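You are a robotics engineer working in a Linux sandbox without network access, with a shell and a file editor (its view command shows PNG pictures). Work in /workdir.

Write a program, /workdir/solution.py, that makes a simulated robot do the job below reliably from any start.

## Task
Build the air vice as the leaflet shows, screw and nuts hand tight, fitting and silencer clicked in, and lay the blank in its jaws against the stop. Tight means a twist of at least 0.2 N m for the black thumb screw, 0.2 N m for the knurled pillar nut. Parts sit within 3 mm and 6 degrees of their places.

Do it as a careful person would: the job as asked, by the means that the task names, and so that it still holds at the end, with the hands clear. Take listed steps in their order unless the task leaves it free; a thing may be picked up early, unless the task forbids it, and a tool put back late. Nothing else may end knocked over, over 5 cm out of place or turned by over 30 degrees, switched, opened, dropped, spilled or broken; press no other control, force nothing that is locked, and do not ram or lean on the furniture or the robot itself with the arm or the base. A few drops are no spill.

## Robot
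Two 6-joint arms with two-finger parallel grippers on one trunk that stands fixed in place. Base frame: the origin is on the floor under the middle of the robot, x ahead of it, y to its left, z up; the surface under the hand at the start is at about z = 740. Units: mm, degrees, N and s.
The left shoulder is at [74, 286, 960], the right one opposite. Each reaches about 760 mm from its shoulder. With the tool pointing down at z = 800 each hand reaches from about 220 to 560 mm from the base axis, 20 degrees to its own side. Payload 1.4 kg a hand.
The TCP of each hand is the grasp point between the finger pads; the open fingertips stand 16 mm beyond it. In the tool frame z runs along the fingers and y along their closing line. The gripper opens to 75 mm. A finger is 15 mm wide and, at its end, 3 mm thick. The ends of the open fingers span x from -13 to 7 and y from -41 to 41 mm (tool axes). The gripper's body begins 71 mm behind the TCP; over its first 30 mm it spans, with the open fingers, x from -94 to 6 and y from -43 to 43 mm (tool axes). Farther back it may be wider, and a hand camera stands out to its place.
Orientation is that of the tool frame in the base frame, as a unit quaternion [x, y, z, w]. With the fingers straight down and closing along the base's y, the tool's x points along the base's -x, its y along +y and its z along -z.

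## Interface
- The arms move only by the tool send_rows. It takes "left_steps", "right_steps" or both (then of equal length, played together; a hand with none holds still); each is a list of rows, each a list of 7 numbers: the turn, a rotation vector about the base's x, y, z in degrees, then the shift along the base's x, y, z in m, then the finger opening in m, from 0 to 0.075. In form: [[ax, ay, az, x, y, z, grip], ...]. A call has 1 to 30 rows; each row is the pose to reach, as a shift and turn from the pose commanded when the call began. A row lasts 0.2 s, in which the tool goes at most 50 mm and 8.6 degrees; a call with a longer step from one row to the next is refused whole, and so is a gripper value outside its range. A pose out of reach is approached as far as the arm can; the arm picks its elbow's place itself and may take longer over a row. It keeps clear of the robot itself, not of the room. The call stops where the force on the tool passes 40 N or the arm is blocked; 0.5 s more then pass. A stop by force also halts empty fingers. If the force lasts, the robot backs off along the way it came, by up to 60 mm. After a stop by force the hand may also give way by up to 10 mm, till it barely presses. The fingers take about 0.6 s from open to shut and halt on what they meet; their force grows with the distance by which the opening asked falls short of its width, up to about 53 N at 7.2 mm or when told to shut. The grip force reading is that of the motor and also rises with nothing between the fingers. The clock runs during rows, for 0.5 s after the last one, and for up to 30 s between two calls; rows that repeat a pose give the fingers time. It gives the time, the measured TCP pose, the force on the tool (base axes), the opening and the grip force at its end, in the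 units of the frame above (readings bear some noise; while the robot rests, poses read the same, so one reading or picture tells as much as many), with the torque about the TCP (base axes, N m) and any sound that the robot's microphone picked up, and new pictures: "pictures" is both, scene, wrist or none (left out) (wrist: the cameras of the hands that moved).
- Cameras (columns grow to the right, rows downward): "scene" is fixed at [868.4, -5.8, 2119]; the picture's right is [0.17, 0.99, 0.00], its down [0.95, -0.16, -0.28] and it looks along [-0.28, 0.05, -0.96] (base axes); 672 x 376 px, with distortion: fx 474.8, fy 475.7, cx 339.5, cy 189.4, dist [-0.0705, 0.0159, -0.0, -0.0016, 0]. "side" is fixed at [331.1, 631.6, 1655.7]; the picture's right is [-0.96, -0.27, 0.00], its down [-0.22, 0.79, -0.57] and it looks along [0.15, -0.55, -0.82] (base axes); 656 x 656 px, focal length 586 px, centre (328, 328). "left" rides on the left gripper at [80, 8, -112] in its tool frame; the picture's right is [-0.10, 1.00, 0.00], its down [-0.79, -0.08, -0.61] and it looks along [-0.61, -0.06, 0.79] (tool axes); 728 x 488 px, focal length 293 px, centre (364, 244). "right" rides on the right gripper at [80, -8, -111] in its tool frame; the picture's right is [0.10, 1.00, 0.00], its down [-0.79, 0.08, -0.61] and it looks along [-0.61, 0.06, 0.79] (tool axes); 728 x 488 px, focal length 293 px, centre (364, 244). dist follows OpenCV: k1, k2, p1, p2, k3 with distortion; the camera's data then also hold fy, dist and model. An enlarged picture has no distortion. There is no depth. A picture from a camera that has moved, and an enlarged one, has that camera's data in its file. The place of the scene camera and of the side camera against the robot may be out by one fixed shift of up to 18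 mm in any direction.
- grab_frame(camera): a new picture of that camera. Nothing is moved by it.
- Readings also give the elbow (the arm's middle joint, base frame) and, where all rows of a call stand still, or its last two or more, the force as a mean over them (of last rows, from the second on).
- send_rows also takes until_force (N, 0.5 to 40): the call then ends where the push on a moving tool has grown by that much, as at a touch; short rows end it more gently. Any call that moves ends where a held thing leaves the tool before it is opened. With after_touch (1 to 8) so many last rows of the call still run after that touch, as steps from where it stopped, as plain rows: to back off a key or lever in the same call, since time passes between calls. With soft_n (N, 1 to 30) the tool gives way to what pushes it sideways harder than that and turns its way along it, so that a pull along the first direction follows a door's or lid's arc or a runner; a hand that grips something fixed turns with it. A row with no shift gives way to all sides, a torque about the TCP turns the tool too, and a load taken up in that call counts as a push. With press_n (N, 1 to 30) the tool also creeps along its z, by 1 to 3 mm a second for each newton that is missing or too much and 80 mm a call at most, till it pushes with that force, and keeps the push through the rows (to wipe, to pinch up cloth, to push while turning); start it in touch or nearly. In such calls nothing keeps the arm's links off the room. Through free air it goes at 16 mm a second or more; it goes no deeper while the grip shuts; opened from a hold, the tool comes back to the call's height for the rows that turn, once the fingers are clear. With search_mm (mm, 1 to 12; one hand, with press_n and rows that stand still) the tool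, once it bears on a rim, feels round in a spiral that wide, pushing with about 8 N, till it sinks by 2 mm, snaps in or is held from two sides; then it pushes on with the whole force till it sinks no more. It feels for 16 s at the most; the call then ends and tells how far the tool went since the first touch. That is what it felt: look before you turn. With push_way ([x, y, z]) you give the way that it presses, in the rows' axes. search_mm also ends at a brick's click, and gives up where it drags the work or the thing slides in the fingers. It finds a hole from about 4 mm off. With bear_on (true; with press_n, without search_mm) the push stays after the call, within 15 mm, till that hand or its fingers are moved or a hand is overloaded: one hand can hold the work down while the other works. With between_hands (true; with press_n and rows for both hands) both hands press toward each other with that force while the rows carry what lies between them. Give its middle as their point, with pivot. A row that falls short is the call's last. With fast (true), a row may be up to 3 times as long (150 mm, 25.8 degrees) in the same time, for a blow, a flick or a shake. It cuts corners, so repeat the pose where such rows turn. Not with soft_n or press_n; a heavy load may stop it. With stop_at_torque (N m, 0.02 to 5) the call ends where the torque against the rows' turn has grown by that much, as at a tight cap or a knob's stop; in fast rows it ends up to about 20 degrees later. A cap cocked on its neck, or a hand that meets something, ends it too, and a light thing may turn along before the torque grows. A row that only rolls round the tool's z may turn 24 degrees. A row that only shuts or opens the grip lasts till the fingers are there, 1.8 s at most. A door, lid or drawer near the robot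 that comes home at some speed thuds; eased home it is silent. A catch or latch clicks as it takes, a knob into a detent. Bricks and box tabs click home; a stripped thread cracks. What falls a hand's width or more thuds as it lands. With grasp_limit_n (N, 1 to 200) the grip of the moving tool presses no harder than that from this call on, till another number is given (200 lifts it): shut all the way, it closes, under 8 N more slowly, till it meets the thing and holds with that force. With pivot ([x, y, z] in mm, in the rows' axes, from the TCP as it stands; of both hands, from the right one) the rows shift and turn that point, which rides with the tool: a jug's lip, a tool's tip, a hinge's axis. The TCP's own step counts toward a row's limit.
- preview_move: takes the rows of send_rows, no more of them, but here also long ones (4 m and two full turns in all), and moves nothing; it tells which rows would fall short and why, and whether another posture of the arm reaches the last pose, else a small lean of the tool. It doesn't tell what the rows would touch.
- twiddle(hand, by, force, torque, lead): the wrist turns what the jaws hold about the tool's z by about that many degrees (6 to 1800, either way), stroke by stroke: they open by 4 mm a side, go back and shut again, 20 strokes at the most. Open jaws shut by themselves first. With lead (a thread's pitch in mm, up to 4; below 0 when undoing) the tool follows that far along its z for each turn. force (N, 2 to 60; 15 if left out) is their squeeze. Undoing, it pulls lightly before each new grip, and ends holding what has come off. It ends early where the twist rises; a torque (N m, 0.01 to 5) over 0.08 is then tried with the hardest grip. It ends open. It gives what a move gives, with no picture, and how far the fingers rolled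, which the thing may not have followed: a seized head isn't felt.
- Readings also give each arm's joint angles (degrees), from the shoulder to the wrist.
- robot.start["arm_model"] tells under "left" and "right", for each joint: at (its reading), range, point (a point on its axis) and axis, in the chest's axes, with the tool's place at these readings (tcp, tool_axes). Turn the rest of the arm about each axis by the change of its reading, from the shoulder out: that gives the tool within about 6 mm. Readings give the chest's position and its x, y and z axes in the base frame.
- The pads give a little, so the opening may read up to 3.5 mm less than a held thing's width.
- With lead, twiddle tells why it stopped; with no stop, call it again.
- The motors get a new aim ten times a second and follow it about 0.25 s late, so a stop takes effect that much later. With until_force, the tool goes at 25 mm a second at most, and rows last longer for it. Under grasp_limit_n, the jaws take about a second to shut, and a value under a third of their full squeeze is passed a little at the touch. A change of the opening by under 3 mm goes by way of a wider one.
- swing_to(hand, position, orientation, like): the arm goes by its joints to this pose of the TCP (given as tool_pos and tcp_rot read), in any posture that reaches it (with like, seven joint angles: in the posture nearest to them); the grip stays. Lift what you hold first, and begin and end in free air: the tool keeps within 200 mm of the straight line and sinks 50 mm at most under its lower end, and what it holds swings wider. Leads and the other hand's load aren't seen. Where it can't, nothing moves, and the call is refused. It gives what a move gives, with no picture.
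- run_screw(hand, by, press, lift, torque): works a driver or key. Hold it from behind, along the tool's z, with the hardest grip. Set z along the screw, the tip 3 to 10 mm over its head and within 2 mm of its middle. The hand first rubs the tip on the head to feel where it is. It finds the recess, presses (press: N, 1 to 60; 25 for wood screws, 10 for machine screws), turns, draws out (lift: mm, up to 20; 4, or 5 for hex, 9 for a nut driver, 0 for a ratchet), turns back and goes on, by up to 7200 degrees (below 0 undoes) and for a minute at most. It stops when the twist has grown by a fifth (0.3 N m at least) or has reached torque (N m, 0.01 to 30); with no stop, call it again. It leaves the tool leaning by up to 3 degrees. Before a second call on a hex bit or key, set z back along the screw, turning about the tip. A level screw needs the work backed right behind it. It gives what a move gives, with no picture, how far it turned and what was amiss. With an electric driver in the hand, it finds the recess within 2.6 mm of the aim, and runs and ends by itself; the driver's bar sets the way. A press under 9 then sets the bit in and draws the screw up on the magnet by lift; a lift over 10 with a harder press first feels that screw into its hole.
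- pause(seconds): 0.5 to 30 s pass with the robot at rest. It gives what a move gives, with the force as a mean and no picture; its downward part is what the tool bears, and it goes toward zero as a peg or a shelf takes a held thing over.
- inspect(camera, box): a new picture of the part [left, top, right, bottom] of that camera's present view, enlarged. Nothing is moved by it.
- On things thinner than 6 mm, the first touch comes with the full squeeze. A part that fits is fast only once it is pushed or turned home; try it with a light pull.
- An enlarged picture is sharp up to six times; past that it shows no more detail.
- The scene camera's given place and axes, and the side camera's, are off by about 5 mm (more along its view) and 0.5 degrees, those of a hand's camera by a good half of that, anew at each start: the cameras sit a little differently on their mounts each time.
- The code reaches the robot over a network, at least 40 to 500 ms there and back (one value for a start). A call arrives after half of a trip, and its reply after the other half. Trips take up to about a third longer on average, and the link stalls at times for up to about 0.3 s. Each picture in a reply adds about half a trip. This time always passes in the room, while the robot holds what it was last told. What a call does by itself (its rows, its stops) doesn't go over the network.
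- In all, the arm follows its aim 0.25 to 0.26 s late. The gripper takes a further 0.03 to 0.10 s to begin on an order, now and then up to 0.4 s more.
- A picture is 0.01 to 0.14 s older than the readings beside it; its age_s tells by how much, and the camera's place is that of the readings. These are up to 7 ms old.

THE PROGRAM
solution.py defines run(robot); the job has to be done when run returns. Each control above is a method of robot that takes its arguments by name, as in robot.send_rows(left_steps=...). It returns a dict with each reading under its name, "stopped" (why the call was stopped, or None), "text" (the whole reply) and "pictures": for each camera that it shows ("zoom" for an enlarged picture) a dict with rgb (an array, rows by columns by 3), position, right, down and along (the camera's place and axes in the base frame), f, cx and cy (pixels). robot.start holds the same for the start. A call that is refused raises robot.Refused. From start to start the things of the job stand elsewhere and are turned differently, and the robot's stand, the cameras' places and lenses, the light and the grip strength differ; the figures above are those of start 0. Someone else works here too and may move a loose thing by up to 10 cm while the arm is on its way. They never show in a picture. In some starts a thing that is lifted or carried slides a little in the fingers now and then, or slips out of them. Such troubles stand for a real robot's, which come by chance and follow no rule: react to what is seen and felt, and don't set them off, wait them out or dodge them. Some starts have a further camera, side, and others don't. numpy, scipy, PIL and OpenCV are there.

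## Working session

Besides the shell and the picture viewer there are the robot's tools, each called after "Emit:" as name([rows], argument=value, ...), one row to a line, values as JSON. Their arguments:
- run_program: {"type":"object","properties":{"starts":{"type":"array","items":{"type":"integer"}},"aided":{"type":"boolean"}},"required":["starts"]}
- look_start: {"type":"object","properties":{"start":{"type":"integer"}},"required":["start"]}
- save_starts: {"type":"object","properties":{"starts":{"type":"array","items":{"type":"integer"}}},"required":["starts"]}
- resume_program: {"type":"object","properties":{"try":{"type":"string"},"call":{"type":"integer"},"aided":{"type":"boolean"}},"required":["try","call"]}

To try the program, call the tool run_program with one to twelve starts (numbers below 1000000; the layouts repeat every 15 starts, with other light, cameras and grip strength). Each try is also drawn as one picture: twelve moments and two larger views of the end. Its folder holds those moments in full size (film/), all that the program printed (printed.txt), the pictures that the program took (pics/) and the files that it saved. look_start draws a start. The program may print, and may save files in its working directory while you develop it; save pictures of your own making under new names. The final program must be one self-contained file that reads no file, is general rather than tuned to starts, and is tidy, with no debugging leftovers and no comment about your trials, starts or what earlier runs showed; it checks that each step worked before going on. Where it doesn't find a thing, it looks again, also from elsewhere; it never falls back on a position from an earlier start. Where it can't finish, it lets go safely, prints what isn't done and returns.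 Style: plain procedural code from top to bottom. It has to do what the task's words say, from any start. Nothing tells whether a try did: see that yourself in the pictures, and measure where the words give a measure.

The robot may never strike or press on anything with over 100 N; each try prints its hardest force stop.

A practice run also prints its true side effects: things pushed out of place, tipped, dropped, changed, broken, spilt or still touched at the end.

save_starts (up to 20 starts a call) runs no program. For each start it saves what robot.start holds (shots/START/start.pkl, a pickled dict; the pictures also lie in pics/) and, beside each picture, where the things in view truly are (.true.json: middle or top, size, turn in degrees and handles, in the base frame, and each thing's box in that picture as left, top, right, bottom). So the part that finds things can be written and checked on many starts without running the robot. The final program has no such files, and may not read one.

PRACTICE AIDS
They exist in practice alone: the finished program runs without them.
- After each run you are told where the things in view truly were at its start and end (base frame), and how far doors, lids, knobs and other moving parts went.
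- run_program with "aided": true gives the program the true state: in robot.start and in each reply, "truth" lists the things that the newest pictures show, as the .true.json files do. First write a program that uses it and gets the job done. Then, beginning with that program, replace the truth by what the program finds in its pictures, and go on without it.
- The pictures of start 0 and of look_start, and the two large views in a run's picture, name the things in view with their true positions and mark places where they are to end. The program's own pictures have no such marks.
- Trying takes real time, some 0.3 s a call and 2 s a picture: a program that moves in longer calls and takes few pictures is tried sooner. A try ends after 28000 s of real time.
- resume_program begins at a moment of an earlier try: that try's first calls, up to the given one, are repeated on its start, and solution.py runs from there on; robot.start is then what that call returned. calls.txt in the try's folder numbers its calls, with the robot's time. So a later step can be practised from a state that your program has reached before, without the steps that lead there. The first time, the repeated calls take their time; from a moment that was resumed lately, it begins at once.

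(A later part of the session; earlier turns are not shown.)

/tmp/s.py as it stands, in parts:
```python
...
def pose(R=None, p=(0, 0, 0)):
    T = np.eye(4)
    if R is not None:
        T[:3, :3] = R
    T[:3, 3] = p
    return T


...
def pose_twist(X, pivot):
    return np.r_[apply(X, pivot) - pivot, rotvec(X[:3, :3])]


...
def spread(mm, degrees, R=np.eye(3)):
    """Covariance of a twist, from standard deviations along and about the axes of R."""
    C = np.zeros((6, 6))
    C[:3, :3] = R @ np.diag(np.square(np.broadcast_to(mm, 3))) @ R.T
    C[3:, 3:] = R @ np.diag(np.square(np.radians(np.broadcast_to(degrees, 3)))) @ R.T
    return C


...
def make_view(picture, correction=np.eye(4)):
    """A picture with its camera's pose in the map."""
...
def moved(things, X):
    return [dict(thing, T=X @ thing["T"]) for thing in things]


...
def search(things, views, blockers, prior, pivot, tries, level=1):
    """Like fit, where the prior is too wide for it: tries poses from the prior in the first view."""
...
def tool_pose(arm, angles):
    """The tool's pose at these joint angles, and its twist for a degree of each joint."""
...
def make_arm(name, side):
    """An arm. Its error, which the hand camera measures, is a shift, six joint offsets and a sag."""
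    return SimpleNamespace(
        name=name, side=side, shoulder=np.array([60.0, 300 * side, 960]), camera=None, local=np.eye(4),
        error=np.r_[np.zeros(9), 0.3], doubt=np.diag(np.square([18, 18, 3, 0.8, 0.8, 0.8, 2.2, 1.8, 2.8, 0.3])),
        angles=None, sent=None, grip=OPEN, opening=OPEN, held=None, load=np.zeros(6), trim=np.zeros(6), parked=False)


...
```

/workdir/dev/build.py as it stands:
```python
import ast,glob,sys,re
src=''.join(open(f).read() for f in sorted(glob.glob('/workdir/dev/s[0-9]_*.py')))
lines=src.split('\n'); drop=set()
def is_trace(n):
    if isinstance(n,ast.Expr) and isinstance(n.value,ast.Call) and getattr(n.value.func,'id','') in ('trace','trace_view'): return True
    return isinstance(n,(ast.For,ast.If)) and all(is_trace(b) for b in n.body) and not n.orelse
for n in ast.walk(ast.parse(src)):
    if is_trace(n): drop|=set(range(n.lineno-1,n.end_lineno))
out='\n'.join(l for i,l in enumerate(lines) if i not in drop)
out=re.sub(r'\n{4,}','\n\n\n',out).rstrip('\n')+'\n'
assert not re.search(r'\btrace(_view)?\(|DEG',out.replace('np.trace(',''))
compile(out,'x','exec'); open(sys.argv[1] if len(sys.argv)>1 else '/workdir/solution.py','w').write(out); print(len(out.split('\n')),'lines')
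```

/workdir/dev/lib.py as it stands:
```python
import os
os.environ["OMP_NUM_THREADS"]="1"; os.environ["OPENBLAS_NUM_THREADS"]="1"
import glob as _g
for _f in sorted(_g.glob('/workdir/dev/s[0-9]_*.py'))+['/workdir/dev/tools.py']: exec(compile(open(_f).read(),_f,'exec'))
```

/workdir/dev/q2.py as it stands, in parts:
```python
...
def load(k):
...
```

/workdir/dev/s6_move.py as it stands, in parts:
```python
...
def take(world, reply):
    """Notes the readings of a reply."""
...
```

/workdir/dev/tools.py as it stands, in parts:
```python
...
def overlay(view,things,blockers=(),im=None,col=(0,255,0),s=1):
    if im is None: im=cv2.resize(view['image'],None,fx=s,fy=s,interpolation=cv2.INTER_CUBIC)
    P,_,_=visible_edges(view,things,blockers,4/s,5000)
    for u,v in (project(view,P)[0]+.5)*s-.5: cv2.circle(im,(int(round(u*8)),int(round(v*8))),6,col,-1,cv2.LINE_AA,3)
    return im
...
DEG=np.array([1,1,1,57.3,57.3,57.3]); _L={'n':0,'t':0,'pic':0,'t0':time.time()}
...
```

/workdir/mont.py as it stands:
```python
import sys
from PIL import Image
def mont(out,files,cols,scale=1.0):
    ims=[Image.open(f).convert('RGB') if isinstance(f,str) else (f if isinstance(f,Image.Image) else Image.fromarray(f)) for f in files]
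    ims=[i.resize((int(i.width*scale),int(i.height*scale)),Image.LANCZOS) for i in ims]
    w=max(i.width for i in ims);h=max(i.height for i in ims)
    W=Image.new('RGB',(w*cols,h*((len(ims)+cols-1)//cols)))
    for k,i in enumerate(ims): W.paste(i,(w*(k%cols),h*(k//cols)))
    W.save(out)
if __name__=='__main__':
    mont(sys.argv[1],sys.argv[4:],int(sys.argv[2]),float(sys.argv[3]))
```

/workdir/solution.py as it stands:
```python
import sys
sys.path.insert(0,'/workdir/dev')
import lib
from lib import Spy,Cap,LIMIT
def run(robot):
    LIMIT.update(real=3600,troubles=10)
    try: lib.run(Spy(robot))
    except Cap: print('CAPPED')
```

Emit:
run_program(starts=[17,22,24,29])

```text
start 17: the program ran to its end; ended at 1277 s after 560 calls; force stops 0; side effects: none; picture: runs/032_start17/film.png
truly, at the start (base frame, mm): short dowel pin middle [583.0, -138.0, 755.0], turned 79.0 degrees; short dowel pin middle [401.0, -551.0, 755.0], turned 47.0 degrees; fixed jaw middle [260.0, -12.0, 756.0], turned 8.0 degrees; sliding jaw middle [256.0, 146.0, 756.0], turned 86.0 degrees; keeper strip middle [300.0, 241.0, 745.0], turned 149.0 degrees; stepped soft jaw middle [342.0, 168.0, 760.0], turned -51.0 degrees; keeper strip middle [489.0, 72.0, 745.0], turned -6.0 degrees; stepped soft jaw middle [403.0, 270.0, 760.0], turned 177.0 degrees; air cylinder middle [435.0, -310.0, 761.0], turned -85.0 degrees; rod guard middle [547.0, -370.0, 758.0], turned -25.0 degrees; orange tipped stop pin middle [257.0, -383.0, 777.0], turned -90.0 degrees; trial blank middle [566.0, -456.0, 750.0], turned -83.0 degrees; black thumb screw middle [290.0, -616.0, 773.0], turned 104.0 degrees; knurled pillar nut middle [299.0, -297.0, 774.0], turned 4.0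 degrees; knurled pillar nut middle [313.0, -347.0, 774.0], turned -90.0 degrees; knurled pillar nut middle [300.0, -424.0, 774.0], turned 101.0 degrees
truly, at the end (base frame, mm): short dowel pin middle [359.0, 16.0, 763.0], turned -142.0 degrees; short dowel pin middle [411.0, 16.0, 763.0], turned -14.0 degrees; fixed jaw middle [385.0, 11.0, 778.0], turned -90.0 degrees; sliding jaw middle [385.0, -103.0, 778.0], turned 90.0 degrees; keeper strip middle [340.0, -113.0, 773.0], turned 90.0 degrees; stepped soft jaw middle [386.0, -10.0, 782.0], turned -90.0 degrees; keeper strip middle [430.0, -114.0, 773.0], turned -90.0 degrees; stepped soft jaw middle [385.0, -81.0, 782.0], turned 90.0 degrees; air cylinder middle [384.0, -168.0, 783.0], turned -90.0 degrees; rod guard middle [384.0, -144.0, 780.0], turned 90.0 degrees; orange tipped stop pin middle [423.0, -45.0, 781.0], turned 150.0 degrees; trial blank middle [386.0, -44.0, 807.0], turned 0.0 degrees; black thumb screw middle [385.0, 16.0, 785.0], turned 15.0 degrees; knurled pillar nut middle [437.0, -113.0, 797.0], turned 100.0 degrees; knurled pillar nut middle [437.0, -192.0, 797.0], turned 6.0 degrees; knurled pillar nut middle [333.0, -113.0, 797.0], turned 67.0 degrees
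While fitting the air cylinder: the cylinder is not where it was.
While fitting the pillar nut: stopped in row 11 (right hand): the held thing left the tool; the commanded pose is now the measured one.
The vice is built and the blank is in its jaws.

start 22: the program ran to its end; ended at 1563 s after 732 calls; force stops 0; side effects: none; picture: runs/032_start22/film.png
truly, at the start (base frame, mm): short dowel pin middle [375.0, 31.0, 755.0], turned -47.0 degrees; short dowel pin middle [380.0, 75.0, 755.0], turned -31.0 degrees; fixed jaw middle [414.0, 368.0, 756.0], turned -166.0 degrees; sliding jaw middle [416.0, 483.0, 756.0], turned 81.0 degrees; keeper strip middle [678.0, 294.0, 745.0], turned -31.0 degrees; stepped soft jaw middle [591.0, 324.0, 760.0], turned -142.0 degrees; keeper strip middle [646.0, 102.0, 745.0], turned 125.0 degrees; stepped soft jaw middle [565.0, 434.0, 760.0], turned 20.0 degrees; air cylinder middle [599.0, -125.0, 761.0], turned -98.0 degrees; rod guard middle [668.0, 3.0, 758.0], turned -123.0 degrees; orange tipped stop pin middle [407.0, -183.0, 777.0], turned -90.0 degrees; trial blank middle [553.0, -300.0, 750.0], turned 15.0 degrees; black thumb screw middle [517.0, -388.0, 773.0], turned -85.0 degrees; knurled pillar nut middle [463.0, -93.0, 774.0], turned -90.0 degrees; knurled pillar nut middle [463.0, -147.0, 774.0], turned -90.0 degrees; knurled pillar nut middle [463.0, -201.0, 774.0], turned -90.0 degrees
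truly, at the end (base frame, mm): short dowel pin middle [561.0, 216.0, 763.0], turned 76.0 degrees; short dowel pin middle [509.0, 216.0, 763.0], turned 50.0 degrees; fixed jaw middle [534.0, 211.0, 778.0], turned -90.0 degrees; sliding jaw middle [535.0, 98.0, 778.0], turned 90.0 degrees; keeper strip middle [579.0, 87.0, 773.0], turned -90.0 degrees; stepped soft jaw middle [591.0, 324.0, 760.0], turned -142.0 degrees; keeper strip middle [490.0, 87.0, 773.0], turned 90.0 degrees; stepped soft jaw middle [565.0, 434.0, 760.0], turned 20.0 degrees; air cylinder middle [535.0, 32.0, 783.0], turned -90.0 degrees; rod guard middle [668.0, 3.0, 758.0], turned -123.0 degrees; orange tipped stop pin middle [407.0, -183.0, 777.0], turned -90.0 degrees; trial blank middle [553.0, -300.0, 750.0], turned 15.0 degrees; black thumb screw middle [535.0, 216.0, 785.0], turned -93.0 degrees; knurled pillar nut middle [587.0, 87.0, 797.0], turned -78.0 degrees; knurled pillar nut middle [483.0, 87.0, 797.0], turned 173.0 degrees; knurled pillar nut middle [483.0, 8.0, 804.0], turned -115.0 degrees
While fitting the thumb screw: the screw is not down on its seat.
While fitting the thumb screw: the left hand's camera does not find the vice.
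While fitting the thumb screw: stopped in row 15 (left hand): the arm was blocked; the commanded pose is now the measured one.
While fitting the thumb screw: the left hand's camera does not find the vice.
While fitting the thumb screw: stopped in row 13 (left hand): the arm was blocked; the commanded pose is now the measured one.
While fitting the thumb screw: stopped in row 16 (left hand): the held thing left the tool; the commanded pose is now the measured one.
While fitting the thumb screw: the left hand's camera does not find the vice.
While fitting the thumb screw: stopped in row 13 (left hand): the arm was blocked; the commanded pose is now the measured one.
While fitting the sliding jaw: the slider does not go into its place.
While fitting the pillar nut: the nut does not come tight.
While fitting the pillar nut: the nut does not come tight.
CAPPED

start 24: the program ran to its end; ended at 642 s after 340 calls; force stops 0; side effects: none; picture: runs/032_start24/film.png
truly, at the start (base frame, mm): short dowel pin middle [528.0, -300.0, 755.0], turned -70.0 degrees; short dowel pin middle [419.0, 36.0, 755.0], turned 34.0 degrees; fixed jaw middle [488.0, 364.0, 756.0], turned -36.0 degrees; sliding jaw middle [422.0, 466.0, 756.0], turned 138.0 degrees; keeper strip middle [680.0, 285.0, 745.0], turned 46.0 degrees; stepped soft jaw middle [575.0, 486.0, 760.0], turned -52.0 degrees; keeper strip middle [697.0, 418.0, 745.0], turned 123.0 degrees; stepped soft jaw middle [505.0, 553.0, 760.0], turned -162.0 degrees; air cylinder middle [656.0, -102.0, 761.0], turned -159.0 degrees; rod guard middle [439.0, -393.0, 758.0], turned 116.0 degrees; orange tipped stop pin middle [425.0, -142.0, 777.0], turned -90.0 degrees; trial blank middle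 [608.0, -238.0, 750.0], turned 39.0 degrees; black thumb screw middle [421.0, -307.0, 773.0], turned -23.0 degrees; knurled pillar nut middle [481.0, -52.0, 774.0], turned -90.0 degrees; knurled pillar nut middle [481.0, -106.0, 774.0], turned -90.0 degrees; knurled pillar nut middle [481.0, -160.0, 774.0], turned -90.0 degrees
truly, at the end (base frame, mm): short dowel pin middle [509.0, 266.0, 763.0], turned 128.0 degrees; short dowel pin middle [561.0, 266.0, 763.0], turned 101.0 degrees; fixed jaw middle [536.0, 261.0, 778.0], turned -90.0 degrees; sliding jaw middle [422.0, 466.0, 756.0], turned 138.0 degrees; keeper strip middle [680.0, 285.0, 745.0], turned 46.0 degrees; stepped soft jaw middle [575.0, 486.0, 760.0], turned -52.0 degrees; keeper strip middle [697.0, 418.0, 745.0], turned 123.0 degrees; stepped soft jaw middle [505.0, 553.0, 760.0], turned -162.0 degrees; air cylinder middle [656.0, -102.0, 761.0], turned -159.0 degrees; rod guard middle [439.0, -393.0, 758.0], turned 116.0 degrees; orange tipped stop pin middle [425.0, -142.0, 777.0], turned -90.0 degrees; trial blank middle [608.0, -238.0, 750.0], turned 39.0 degrees; black thumb screw middle [421.0, -307.0, 773.0], turned -23.0 degrees; knurled pillar nut middle [481.0, -52.0, 774.0], turned -90.0 degrees; knurled pillar nut middle [481.0, -106.0, 774.0], turned -90.0 degrees; knurled pillar nut middle [481.0, -160.0, 774.0], turned -90.0 degrees
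While fitting the thumb screw: the screw is not where it was.
While fitting the thumb screw: the screw is not where it was.
While fitting the thumb screw: the screw is not where it was.
While fitting the thumb screw: the screw is not where it was.
While fitting the thumb screw: the screw is not where it was.
While fitting the thumb screw: the screw is not where it was.
While fitting the thumb screw: the screw is not where it was.
While fitting the thumb screw: the screw is not where it was.
While fitting the thumb screw: the screw is not where it was.
Not done: thumb screw, sliding jaw, keeper strip, keeper strip, air cylinder, pillar nut, pillar nut, pillar nut, pillar nut, soft jaw, soft jaw, rod guard, silencer, fitting, stop pin, blank

start 29: the program ran to its end; ended at 1733 s after 750 calls; force stops 0; side effects: none; picture: runs/032_start29/film.png
truly, at the start (base frame, mm): short dowel pin middle [438.0, 38.0, 755.0], turned 126.0 degrees; short dowel pin middle [620.0, -306.0, 755.0], turned -58.0 degrees; fixed jaw middle [399.0, 379.0, 756.0], turned -48.0 degrees; sliding jaw middle [497.0, 587.0, 756.0], turned 126.0 degrees; keeper strip middle [699.0, 322.0, 745.0], turned -141.0 degrees; stepped soft jaw middle [523.0, 314.0, 760.0], turned -89.0 degrees; keeper strip middle [632.0, 444.0, 745.0], turned -128.0 degrees; stepped soft jaw middle [526.0, 465.0, 760.0], turned 43.0 degrees; air cylinder middle [617.0, -88.0, 761.0], turned -100.0 degrees; rod guard middle [400.0, 179.0, 758.0], turned 114.0 degrees; orange tipped stop pin middle [400.0, -130.0, 777.0], turned -88.0 degrees; trial blank middle [681.0, -206.0, 750.0], turned 83.0 degrees; black thumb screw middle [411.0, -333.0, 773.0], turned -57.0 degrees; knurled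 pillar nut middle [471.0, -43.0, 774.0], turned 7.0 degrees; knurled pillar nut middle [455.0, -92.0, 774.0], turned -88.0 degrees; knurled pillar nut middle [456.0, -146.0, 774.0], turned -88.0 degrees
truly, at the end (base frame, mm): short dowel pin middle [560.0, 266.0, 763.0], turned 157.0 degrees; short dowel pin middle [508.0, 266.0, 763.0], turned -69.0 degrees; fixed jaw middle [534.0, 261.0, 778.0], turned -90.0 degrees; sliding jaw middle [534.0, 147.0, 778.0], turned 90.0 degrees; keeper strip middle [489.0, 137.0, 773.0], turned 90.0 degrees; stepped soft jaw middle [534.0, 240.0, 782.0], turned -90.0 degrees; keeper strip middle [579.0, 137.0, 773.0], turned -89.0 degrees; stepped soft jaw middle [534.0, 169.0, 782.0], turned 90.0 degrees; air cylinder middle [534.0, 82.0, 783.0], turned -90.0 degrees; rod guard middle [533.0, 109.0, 780.0], turned 90.0 degrees; orange tipped stop pin middle [572.0, 205.0, 781.0], turned -28.0 degrees; trial blank middle [536.0, 205.0, 807.0], turned -180.0 degrees; black thumb screw middle [534.0, 266.0, 785.0], turned -169.0 degrees; knurled pillar nut middle [587.0, 137.0, 797.0], turned -41.0 degrees; knurled pillar nut middle [587.0, 58.0, 797.0], turned -106.0 degrees; knurled pillar nut middle [483.0, 137.0, 797.0], turned -48.0 degrees
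While fitting the pillar nut: the nut does not come tight.
While fitting the pillar nut: the nut does not come tight.
While fitting the silencer: the fingers missed the silencer.
The vice is built and the blank is in its jaws.
```

View /workdir/runs/032_start29/film.png

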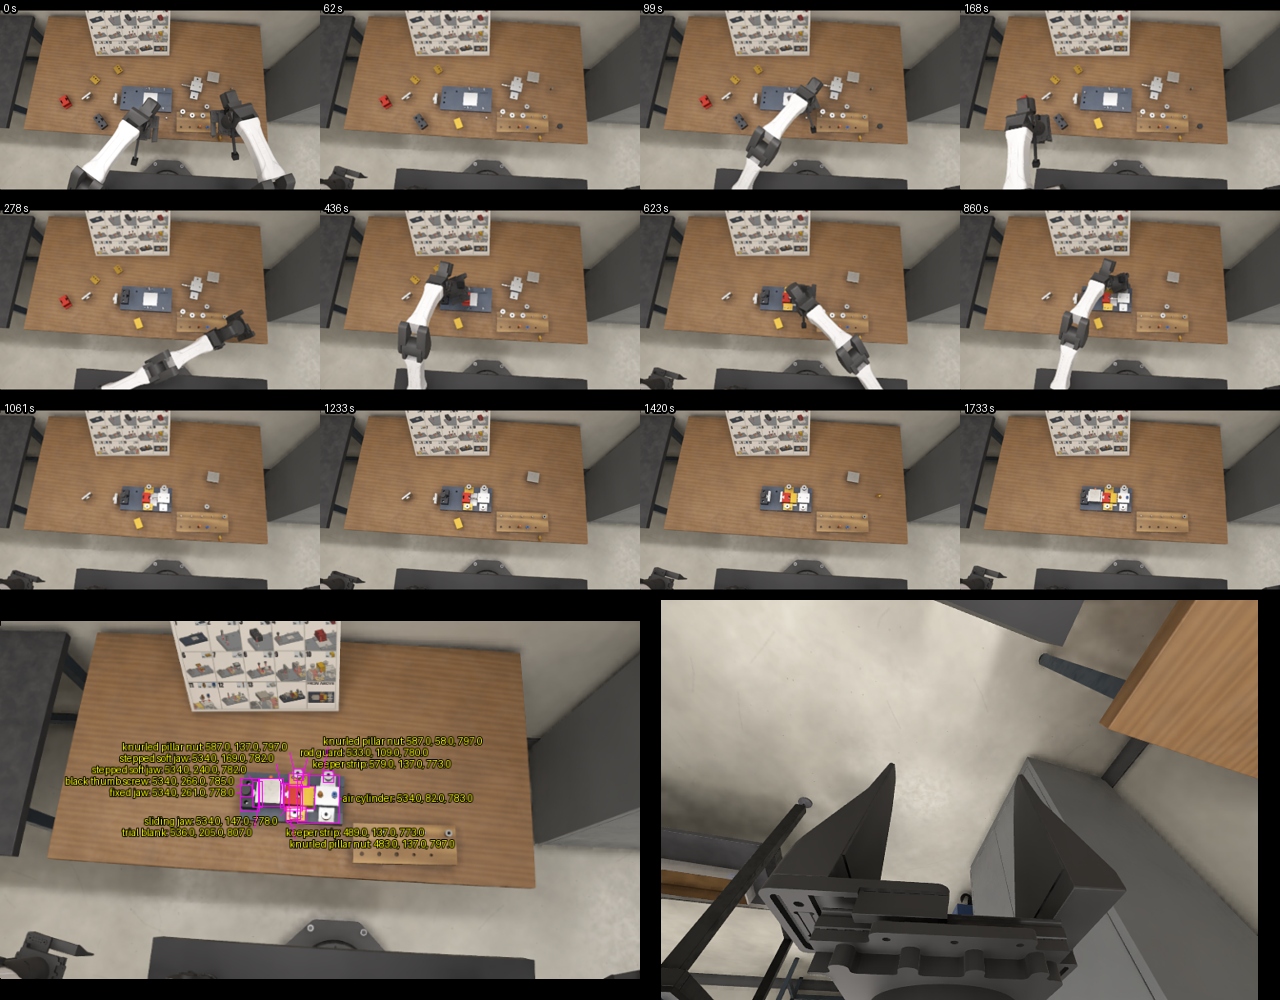

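```bash
cd /workdir; python3 dev/build.py /workdir/fallback.py; for s in 17 22 24 29; do tail -1 runs/032_start$s/log.txt | cut -c1-40; done; grep -E "DONE|TROUBLE" runs/032_start17/log.txt | cut -c1-60 | tr '\n' ' '; echo; W=120 dev/G 032_start22 88 135 alight bearings vice
```

```text
1906 lines
[558 1272s 1427r] DONE blank
[732 1563s 1636r] TROUBLE the nut does n
[338 635s 537r] TROUBLE the screw is not
[748 1728s 2093r] DONE blank
[60 128s 143r] DONE dowel [77 157s 173r] DONE dowel [96 194s 215r] DONE fixed [148 349s 397r] DONE screw [167 387s 426r] DONE slider [186 431s 473r] DONE keeper [205 468s 505r] DONE keeper [210 482s 514r] TROUBLE the cylinder is not where it was [243 520s 553r] DONE cylinder [278 646s 686r] TROUBLE stopped in row 11 (right hand): the  [305 673s 710r] DONE nut [342 790s 831r] DONE nut [378 899s 972r] DONE nut [414 1004s 1119r] DONE nut [433 1043s 1159r] DONE soft [456 1085s 1200r] DONE soft [473 1117s 1234r] DONE guard [508 1181s 1313r] DONE silencer [524 1210s 1351r] DONE fitting [541 1241s 1386r] DONE pin [558 1272s 1427r] DONE blank 
92 HOME? fixed 0.92 472 [0.51 -0.43 0.08 0.02 0.02 -0.02]
92 DONE fixed
92 plan screw right pick 0.58 direct 1.82 0.03 via 1000.00 tilt 64.86 J3 123.81
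97 closely screw 0.83 299 [-0.56 -5.41 0.65 -1. 0.13 -1.8]
99 gripped 25.70 [1.09 -0.64 0.29 -0.04 0.02 0.18]
100 site True 1.81 [522. 219. 759.] gap 9
104 held screw 0.75 280 [-0.13 -0.08 0.72 -0.17 -0.8 0.07]
105 peck 0 [0.6 0. 33.7] early 0
106 bear 1 0.00 [-0.1 0.1 -2.5] [-0.5 -1.1 -0.6]
106 height 26.84 of 34.50
107 bear 1 0.00 [-0.3 0.1 -3.9] [2.6 0.9 -1.7]
107 height 8.94 of 34.50
108 bear 1 0.00 [-0.5 -0.2 2.1] [-1.2 -1.4 0.1]
108 height 1.34 of 34.50
109 bear 1 0.00 [-0.6 0.4 2.] [-5.3 -6.4 1.6]
109 height 1.89 of 34.50
110 bear 3 1.50 [-0.3 0.7 -0.5] [2.8 1.8 3.7]
110 height 0.32 of 34.50
115 HOME? screw 0.86 199 [0.1 0.26 0.02 0.49 -0.3 0.01]
115 stroke left 220 tilt 10.00 44 7.50
123 turned False 44 6.74 26.00 [-3.2 0.2 5.4] 0.08 [5.9 -2.2 -2.2]
124 turned False 44 5.97 26.40 [-3.2 0.4 4.7] 0.09 [4.1 -1.8 -3.5]
125 turned False 44 5.21 26.00 [-4.1 -0.3 1.3] 0.08 [2.9 -1.9 -3.8]
126 turned False 44 4.44 26.00 [-2.8 1.1 1.7] 0.10 [2.9 -1.1 -3.1]
127 turned False 44 3.68 26.00 [-2.8 0.9 0.2] 0.10 [3.5 -1.7 -3.2]
128 turned False 44 2.92 26.00 [-3.2 0.5 -0.1] 0.08 [8.3 -1.3 -2.2]
129 turned False 44 2.15 26.00 [-2.3 1.1 -0.9] 0.09 [1.4 -1.3 -4.1]
130 turned False 44 1.39 26.00 [-3.3 0.5 -2.5] 0.12 [3.6 -1.4 -2.8]
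131 turned False 44 0.62 26.00 [-2.8 0.3 -5.] 0.10 [-0.8 -0.2 -4.2]
134 STOPPED stopped in row 23 (left hand): the torque grew by the amount asked; the commanded pose is now the measured o
134 tight? True 39 -0.14 25.70 [-2.7 -1.8 -5.7] -0.27 [0. 0.5 -0.3]
```

```bash
cd /workdir; W=150 dev/G 032_start22 116 122 ; W=130 dev/G 032_start22 135 215 alight vice group| cut -c1-125; ls runs/032_start22/o | tr '\n' ' ' | cut -c1-900
```

```text
119 alight [0.5 0.5 1.4] [-0.1 0.1 -0.1 0.1 -0. -0.1] J3 36 True
120 vice 0.92 510 [-0.06 0.1 0. -0. 0. 0.03]
121 bearings left 0.86 612 [-4.65 -0.13 -1.01 0.05 0.03 0.03] [-39.91 2.29 -5.92 -0.14 -0.75 -3.2 -3.12 -0.48 3.06 0.59]
122 alight [-0.6 0.5 -0.7] [-0.1 0.1 -0.1 0.1 -0. -0.1] J3 39 False
139 bearings left 0.85 753 [-5.71 1.54 -2.29 0.42 0.13 -0.] [-41.81 3.91 -7.49 -0.29 -0.19 -4.27 -2.38 -0.53 2.91 0.52]
139 HOME? screw 0.83 160 [1.68 -0.13 -2.53 0.36 0.88 0.01]
143 bearings left 0.84 1078 [2.44 -1.1 2.73 0.03 -0.4 0.06] [-42.85 3.81 -5.99 -0.25 0.16 -4.72 -2.4 -0.52 2.95 0.55]
143 HOME? screw 0.74 122 [1.95 1.82 -1.81 -0.81 0.11 -0.]
147 bearings left 0.87 895 [-1.03 -0.89 -0.95 -0.2 -0.03 -0.06] [-42.63 3.82 -6.51 -0.27 0.05 -4.61 -2.39 -0.51 2.93 0.54]
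147 HOME? screw 0.70 125 [-1.04 2.03 -1.72 -0.85 0.05 -0.02]
147 TROUBLE the screw is not down on its seat
168 bearings left 0.87 1056 [-0.59 -0.89 -0.86 0.11 0.09 0.08] [-42.41 3.6 -7.04 -0.26 -0.05 -4.56 -2.35 -0.52 2.93 0.55]
168 HOME? screw 0.73 121 [1.73 1.9 -9.4 -0.35 0.56 0.]
172 bearings left 0.85 892 [-0.66 -0.06 -0.33 -0.14 -0.03 0.03] [-42.33 3.67 -7.15 -0.27 -0.09 -4.51 -2.37 -0.51 2.92 0.55]
172 HOME? screw 0.70 128 [-0.9 3.19 -9.86 -0.36 -0.23 -0.05]
172 plan screw left pick 0.04 direct 0.04 0.04 via 1000.00 tilt 9.61 J3 59.64
174 closely screw 0.70 176 [-5.93 -0.82 0.19 0.72 -0.65 -0.12]
176 gripped 25.70 [0.39 2.38 0.57 -0.48 0. 0.04]
177 site True 0.03 [521. 219. 759.] gap 9
181 bearings left 0.84 736 [1.29 1.48 -0.62 -0.08 -0.07 0.3] [-42.25 3.54 -7.57 -0.24 -0.22 -4.63 -2.32 -0.5 2.93 0.61]
181 held screw 0.85 135 [-0.75 -0.74 1.62 -1.1 4.57 -0.09]
182 peck 0 [3.2 -2.8 -9.9] early 0
187 bearings left 0.86 868 [1.86 0.37 -0.14 0.24 -0.03 0.12] [-41.92 3.67 -6.93 -0.26 -0.27 -4.52 -2.48 -0.53 2.9 0.65]
187 HOME? screw 0.75 163 [-0.1 0.02 -7.85 0.46 1.05 0.02]
187 stroke left 220 tilt 10.00 44 0.00
190 bearings left 0.89 614 [-3.12 0.47 -1.19 0.01 0.04 0.09] [-42.65 3.43 -8.83 -0.22 -0.38 -5.18 -2.04 -0.52 2.94 0.76]
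194 tight? False 43 -0.76 25.70 [-2.8 3.3 -0.8] 0.67 [2.3 -1. 0.7]
196 STOPPED stopped in row 4 (left hand): the torque grew by the amount asked; the commanded pose is now the measured one
196 tight? True 0 -1.53 25.70 [-2.5 1.6 -2.9] 0.01 [-3. 0.8 0.3]
201 bearings left 0.11 741 [7.46 4.2 -3.26 -0.14 -0.53 -0.41] [-42.65 3.43 -8.83 -0.22 -0.38 -5.18 -2.04 -0.52 2.94 0.76]
202 STOPPED stopped in row 15 (left hand): the arm was blocked; the commanded pose is now the measured one
202 TROUBLE stopped in row 15 (left hand): the arm was blocked; the commanded pose is now the measured one
0015_1_survey.jpg 0041_2_closely.jpg 0048_3_held.jpg 0048_4_held.jpg 0056_5_home.jpg 0058_6_closely.jpg 0065_7_held.jpg 0065_8_held.jpg 0075_9_home.jpg 0077_10_closely.jpg 0084_11_held.jpg 0084_12_held.jpg 0092_13_home.jpg 0097_14_closely.jpg 0104_15_held.jpg 0104_16_held.jpg 0115_17_home.jpg 0139_18_home.jpg 0143_19_home.jpg 0147_20_home.jpg 0163_21_again.jpg 0168_22_home.jpg 0172_23_home.jpg 0174_24_closely.jpg 0181_25_held.jpg 0181_26_held.jpg 0187_27_home.jpg 0218_28_again.jpg 0223_29_home.jpg 0251_30_again.jpg 0256_31_home.jpg 0279_32_again.jpg 0308_33_again.jpg 0313_34_home.jpg 0325_35_home.jpg 0325_36_home.jpg 0329_37_home.jpg 0331_38_closely.jpg 0338_39_held.jpg 0338_40_held.jpg 0350_41_held.jpg 0350_42_held.jpg 0362_43_held.jpg 0362_44_held.jpg 0374_45_held.jpg 0374_46_held.jpg 0386_47_held.jpg 0386_48_held.jpg 0397_49_held.jpg 0416_50_again.jpg 0419_51_closely.jpg 0427_52_held.
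```

```bash
cd /workdir; W=150 dev/G 032_start22 0 92 alight vice bear\  height peck plan site gripped; cd runs/032_start22/o; python3 /workdir/mont.py /workdir/v/m.png 3 0.6 0139* 0143* 0147* 0187* 0223* 0256*
```

```text
41 closely dowel 0.92 147 [-4.6 -2.44 0.07 -0.02 0.12 0.01]
48 held dowel 0.87 99 [0.62 -0.25 0.35 -0.53 0.17 0.21]
56 HOME? dowel 0.89 101 [0.2 0.42 -0.76 0.31 0.01 -0.]
56 DONE dowel
58 closely dowel 0.77 136 [-2.27 -0.83 -0.29 0.29 0.12 -0.08]
65 held dowel 0.91 92 [0.03 -0.05 0.25 0.05 0.54 -0.]
75 HOME? dowel 0.93 123 [-0.85 0.39 -1.01 0.33 0.34 -0.01]
75 DONE dowel
77 closely fixed 0.94 402 [0.34 1.06 0.15 -0.04 -0.28 -0.13]
84 held fixed 0.93 473 [1.48 0.91 -0.06 -0.17 0.11 0.02]
92 HOME? fixed 0.92 472 [0.51 -0.43 0.08 0.02 0.02 -0.02]
92 DONE fixed
```

View /workdir/v/m.png

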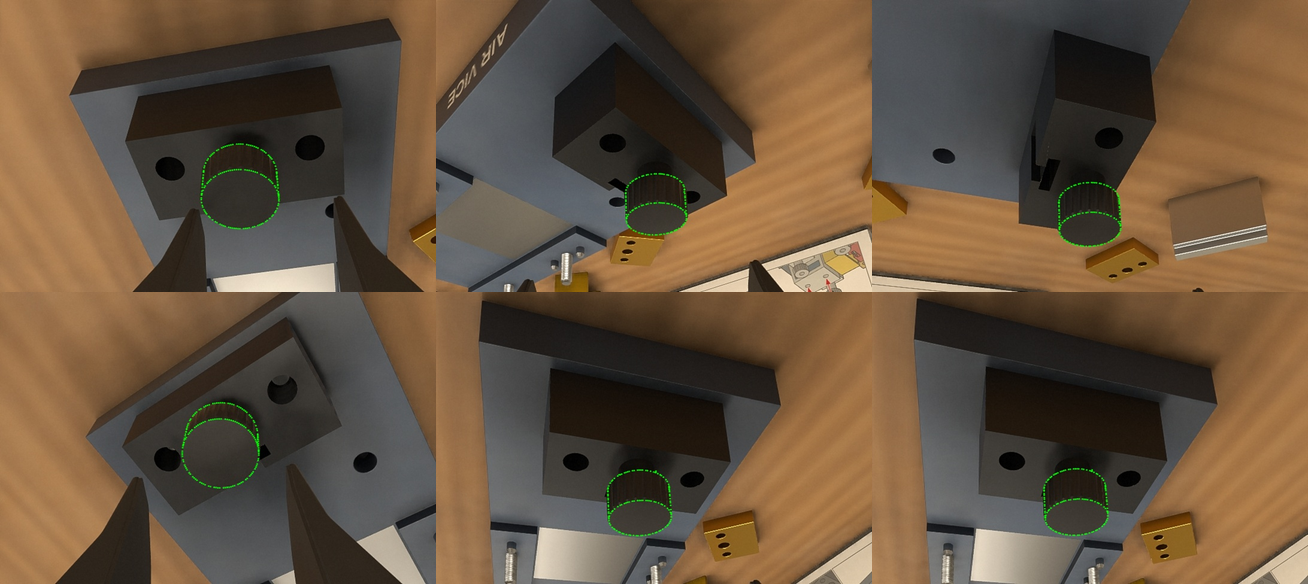

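```bash
cd /workdir; f(){ grep bearings runs/032_start$1/log.txt | sed -E 's/  */ /g; s/\[ /[/g; s/^\[([0-9]+) [0-9]+s [0-9]+r\]/\1/; s/ \]/]/g; s/bearings //; s/([0-9]\.[0-9])[0-9]/\1/g'; }; f 22 | head -22; for s in 17 24 29; do echo $s; f $s | grep left | tail -2;  f $s | grep right | tail -2; done
```

```text
18 right 0.9 700 [-16.8 12.4 14.9 2.2 -3.4 0.1] [-25.8 1.3 -0.0 0.3 -0.4 -0.3 -2.6 1.0 -0.3 0.1]
20 right 0.9 606 [-0.5 -0.9 0.4 0.4 -0.7 -0.0] [-33.2 6.8 -0.3 -0.6 -0.3 -0.3 -3.0 0.6 -1.2 0.1]
22 right 0.8 532 [0.7 -0.3 1.6 0.1 0.0 -0.0] [-33.4 6.0 1.3 -0.6 -0.2 -0.5 -3.2 0.5 -1.2 0.1]
24 right 0.9 731 [-0.5 0.2 -0.0 -0.0 0.0 0.0] [-33.3 6.1 1.2 -0.5 -0.3 -0.5 -3.2 0.5 -1.2 0.2]
26 right 0.9 549 [-0.7 -1.0 -1.1 -0.3 0.1 0.0] [-34.5 5.7 1.7 -0.6 0.2 -0.8 -2.9 0.5 -1.3 0.0]
31 left 0.9 615 [20.6 -8.6 8.2 -0.6 -6.5 -3.1] [-38.3 6.0 0.6 -0.6 -0.4 -0.3 -4.7 -0.7 2.6 0.1]
33 left 0.9 718 [4.2 -0.3 0.7 0. -0.0 0.] [-38.8 6.0 -0.3 -0.5 0.3 -1.3 -3.8 -0.7 2.7 -0.0]
35 left 0.9 621 [2.3 -1.7 -0.9 -0.1 -0.1 0.0] [-38.4 4.1 -0.1 -0.3 -0.0 -1.5 -4.1 -0.7 2.8 0.1]
37 left 0.9 710 [0.5 -0.8 -0.2 -0.1 0.1 -0.0] [-38.3 4.1 -0.4 -0.3 0.0 -1.5 -4.0 -0.6 2.8 0.1]
39 left 0.9 708 [0.7 -0.1 -0.5 0.1 -0.2 0.1] [-38.6 3.2 -0.0 -0.2 0.0 -1.5 -4.2 -0.6 2.9 0.1]
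48 left 0.9 982 [-0.7 -1.6 0.5 -0.2 -0.0 -0.0] [-38.6 3.1 0.2 -0.2 0.0 -1.3 -4.2 -0.6 2.9 0.1]
56 left 0.9 987 [-0.0 -0.2 0.3 -0.1 -0.0 0.1] [-38.6 3.0 0.2 -0.2 0.0 -1.2 -4.3 -0.6 2.9 0.1]
65 left 0.8 549 [0.8 -0.7 0.5 -0.4 -0.5 -0.2] [-38.5 2.8 -1.4 -0.2 -0.4 -1.7 -4.1 -0.5 2.9 0.3]
75 left 0.8 527 [0.8 -0.8 0.0 -0.4 -0.3 -0.1] [-38.4 2.6 -2.2 -0.2 -0.7 -1.9 -4.0 -0.5 3. 0.4]
84 left 0.9 868 [-0.0 -0.6 0.1 -0.1 0.2 0.0] [-38.3 2.6 -2.1 -0.2 -0.7 -2. -4.0 -0.4 2.9 0.5]
92 left 0.9 1025 [0.0 -1.5 0.0 -0.0 0.1 -0.0] [-38.2 2.7 -2.2 -0.2 -0.7 -2.0 -4.0 -0.4 2.9 0.5]
104 right 0.9 766 [-0.8 -0.3 -2.0 -0.1 0.1 0.0] [-34.2 5.5 1.7 -0.5 0.0 -0.9 -3.0 0.6 -1.2 0.2]
115 right 0.9 753 [0.2 -1.2 -1.2 0.0 0.0 -0.1] [-34.2 5.4 1.9 -0.5 0.0 -1.0 -3.1 0.6 -1.2 0.2]
121 left 0.8 612 [-4.6 -0.1 -1.0 0.0 0.0 0.0] [-39.9 2.2 -5.9 -0.1 -0.7 -3.2 -3.1 -0.4 3.0 0.5]
139 left 0.8 753 [-5.7 1.5 -2.2 0.4 0.1 -0.] [-41.8 3.9 -7.4 -0.2 -0.1 -4.2 -2.3 -0.5 2.9 0.5]
143 left 0.8 1078 [2.4 -1.1 2.7 0.0 -0.4 0.0] [-42.8 3.8 -5.9 -0.2 0.1 -4.7 -2.4 -0.5 2.9 0.5]
147 left 0.8 895 [-1.0 -0.8 -0.9 -0.2 -0.0 -0.0] [-42.6 3.8 -6.5 -0.2 0.0 -4.6 -2.3 -0.5 2.9 0.5]
17
442 left 0.8 693 [-0.6 -1.1 0.2 0.1 -0.0 -0.0] [-0.2 5.6 0.0 -0.2 -0.2 -0.3 2.0 -1.4 2.0 0.4]
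449 left 0.8 675 [-0.3 -0.5 -0.6 -0.1 -0.0 -0.0] [-0.1 5.7 0.4 -0.2 -0.2 -0.2 1.9 -1.4 2. 0.4]
550 right 0.7 446 [-0.3 -0.4 -0.9 -0.1 0.1 0.1] [-7.6 8.9 1.3 0.3 -1.1 0.4 -0.8 1.3 1.4 0.4]
558 right 0.7 505 [-0.3 0.8 -0.5 -0.0 -0.0 0.0] [-7.6 8.9 1.2 0.3 -1.1 0.4 -0.8 1.3 1.4 0.4]
24
104 left 0.9 910 [-0.8 -0.5 0.0 -0.0 -0.1 -0.0] [-2.3 -9.1 0.7 0.3 -0.3 -0.1 -1.9 0.6 -3.0 0.1]
112 left 0.9 1023 [-0.6 0.3 -0.1 -0.0 -0.0 0.0] [-2.4 -9.2 0.4 0.4 -0.4 -0.2 -1.9 0.6 -3.0 0.1]
28 right 0.8 722 [0.4 -0.4 -0.1 -0.0 -0.0 -0.0] [4.3 -15.6 1.8 -0.0 0.0 -0.5 -1.0 -0.1 4.2 0.2]
30 right 0.8 480 [0.1 -0.1 -0.0 -0.0 0.0 0.1] [4.4 -15.5 1.7 -0.0 0.0 -0.5 -1.0 -0.1 4.2 0.2]
29
741 left 0.7 466 [-0.2 -0.3 0.0 -0.0 0.1 -0.0] [-12.4 0.6 0.4 -0.0 -0.8 -0.2 -0.0 -0.4 0.8 0.4]
748 left 0.7 542 [0.1 -0.9 0.1 -0.0 0.0 -0.1] [-12.4 0.7 0.5 -0.0 -0.8 -0.2 -0.0 -0.4 0.8 0.4]
645 right 0.7 520 [0.7 -0.3 0.8 0.0 0.0 -0.2] [-8.2 1.7 -0.6 -0.1 -0.2 0.0 0.8 -0.7 -2.3 0.2]
654 right 0.7 579 [0.3 -1.1 0.2 -0.0 -0.1 -0.1] [-8.3 1.7 -0.7 -0.1 -0.2 0.0 0.8 -0.7 -2.3 0.2]
```

```bash
cd /workdir/dev; cat > m1.py <<'E'
from lib import *
ims=[]
S=[pickle.load(open(f'../runs/032_start{s}/ck/start.pkl','rb')) for s in (22,17,24,29)]+[pickle.load(open(f'../shots/{s}/start.pkl','rb')) for s in range(15)]
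for i,st in enumerate(S):
    w=SimpleNamespace(robot=SimpleNamespace(start=st),arms=[make_arm('left',1),make_arm('right',-1)]); st.setdefault('text',''); take(w,st); o=[]
    for arm in w.arms:
        view = make_view(st["pictures"][arm.name], inv(tool_pose(arm, arm.angles)[0]))
        fingers = [dict(kind=kind, T=pose(p=(0, side * OPEN / 2, 0))) for kind, side in (("finger", 1), ("thumb", -1))]
        r = search(fingers, [view], [], spread(3, 0.3), view["T"][:3, 3], 12, 0)
        o.append('%.2f %s sd %s'%(r['support'],(pose_twist(r['X'],view['T'][:3,3])*DEG).round(1),np.sqrt(np.diag(np.linalg.inv(r['known']+np.linalg.inv(spread(3,.3)))))[:3].round(1)))
        if i<2: ims.append(overlay(view,moved(fingers,r['X']),s=2)[400:900,350:1100])
    print(i,*o)
cv2.imwrite('../v/m.png',np.vstack([np.hstack(ims[:2]),np.hstack(ims[2:])])[...,::-1])
E
python3 m1.py
```

```text
0 0.95 [-1.4  0.1  1.6 -0.1  0.3  0.1] sd [0.2 0.6 0.3] 0.97 [-0.9 -0.6  1.6  0.1  0.3 -0.2] sd [0.2 0.6 0.3]
1 0.97 [-1.2  0.6  0.2 -0.3 -0.1 -0.1] sd [0.2 0.6 0.3] 0.98 [-0.7  0.8  0.4 -0.   0.1  0.1] sd [0.2 0.6 0.3]
2 0.96 [ 3.2 -1.2  0.8 -0.1 -0.1  0. ] sd [0.2 0.6 0.3] 0.95 [ 2.7 -0.8 -2.2  0.1  0.1  0. ] sd [0.2 0.7 0.3]
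3 0.94 [-0.2  1.2  6.3 -0.1  0.2 -0. ] sd [0.2 0.6 0.3] 0.97 [ 0.6 -1.5 -1.7 -0.  -0.3  0.1] sd [0.2 0.6 0.3]
4 0.96 [-1.9 -1.5  1.   0.2  0.  -0.2] sd [0.2 0.6 0.3] 0.97 [ 2.2  0.7 -2.1 -0.  -0.2 -0. ] sd [0.2 0.6 0.3]
5 0.98 [ 0.8 -0.5  0.2  0.  -0.1 -0.1] sd [0.2 0.6 0.3] 0.98 [ 0.3 -0.3 -1.   0.2  0.1 -0.1] sd [0.2 0.6 0.3]
6 0.98 [-0.9  0.3 -1.   0.1 -0.1  0.1] sd [0.2 0.6 0.3] 0.99 [ 4.9 -2.1  0.4 -0.  -0.2  0. ] sd [0.2 0.6 0.3]
7 0.95 [ 3.2 -3.1 -2.1  0.1  0.1  0. ] sd [0.2 0.6 0.3] 0.98 [ 1.5  0.1  0.3 -0.1  0.2  0. ] sd [0.2 0.6 0.3]
8 0.96 [-2.1  0.1  3.4 -0.1 -0.2 -0.1] sd [0.2 0.6 0.3] 0.97 [-0.5 -0.9  2.3  0.1  0.1 -0. ] sd [0.2 0.6 0.3]
9 0.97 [ 4.3 -0.8 -0.5  0.1 -0.2 -0. ] sd [0.2 0.6 0.3] 0.96 [-0.1  1.8 -2.7 -0.1 -0.  -0.1] sd [0.2 0.6 0.3]
10 0.98 [-0.5  2.4  0.8  0.3  0.1 -0.3] sd [0.2 0.6 0.3] 0.99 [ 4.5 -0.9 -0.9  0.1  0.1 -0.1] sd [0.2 0.6 0.3]
11 0.96 [ 3.3 -0.9  3.9  0.   0.2  0. ] sd [0.2 0.6 0.3] 0.99 [-3.2  1.2 -0.6 -0.1 -0.2 -0.1] sd [0.2 0.6 0.3]
12 0.96 [-1.8 -0.5  5.2  0.  -0.  -0. ] sd [0.2 0.6 0.3] 0.95 [ 0.3 -0.5  0.6  0.  -0.2  0.1] sd [0.2 0.6 0.3]
13 0.96 [-1.2 -2.  -0.  -0.2  0.3 -0. ] sd [0.2 0.6 0.3] 0.96 [-2.7  2.4  1.  -0.1 -0.2  0. ] sd [0.3 0.6 0.3]
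14 0.98 [-0.7  2.8  0.3  0.   0.1 -0.1] sd [0.2 0.6 0.3] 0.96 [ 5.9  0.2 -6.2 -0.1 -0.2  0.1] sd [0.2 0.6 0.3]
15 1.00 [-3.8  0.1  2.   0.1  0.2 -0.1] sd [0.2 0.6 0.3] 0.98 [-2.9  3.2  0.5  0.  -0.1 -0.1] sd [0.3 0.6 0.3]
16 0.96 [-4.  -0.4  3.2 -0.1  0.1  0. ] sd [0.2 0.6 0.3] 0.96 [-2.2  3.7 -1.8 -0.  -0.2 -0.1] sd [0.2 0.6 0.3]
17 0.96 [-1.8 -0.8  5.6  0.1  0.1 -0.1] sd [0.2 0.6 0.3] 0.97 [-0.4 -2.4  1.   0.2 -0.1 -0.1] sd [0.2 0.6 0.3]
18 0.97 [-1.2 -0.6 -1.1  0.1 -0.1 -0.1] sd [0.2 0.6 0.3] 0.98 [-3.   1.1  3.1  0.1  0.  -0. ] sd [0.2 0.6 0.3]
```

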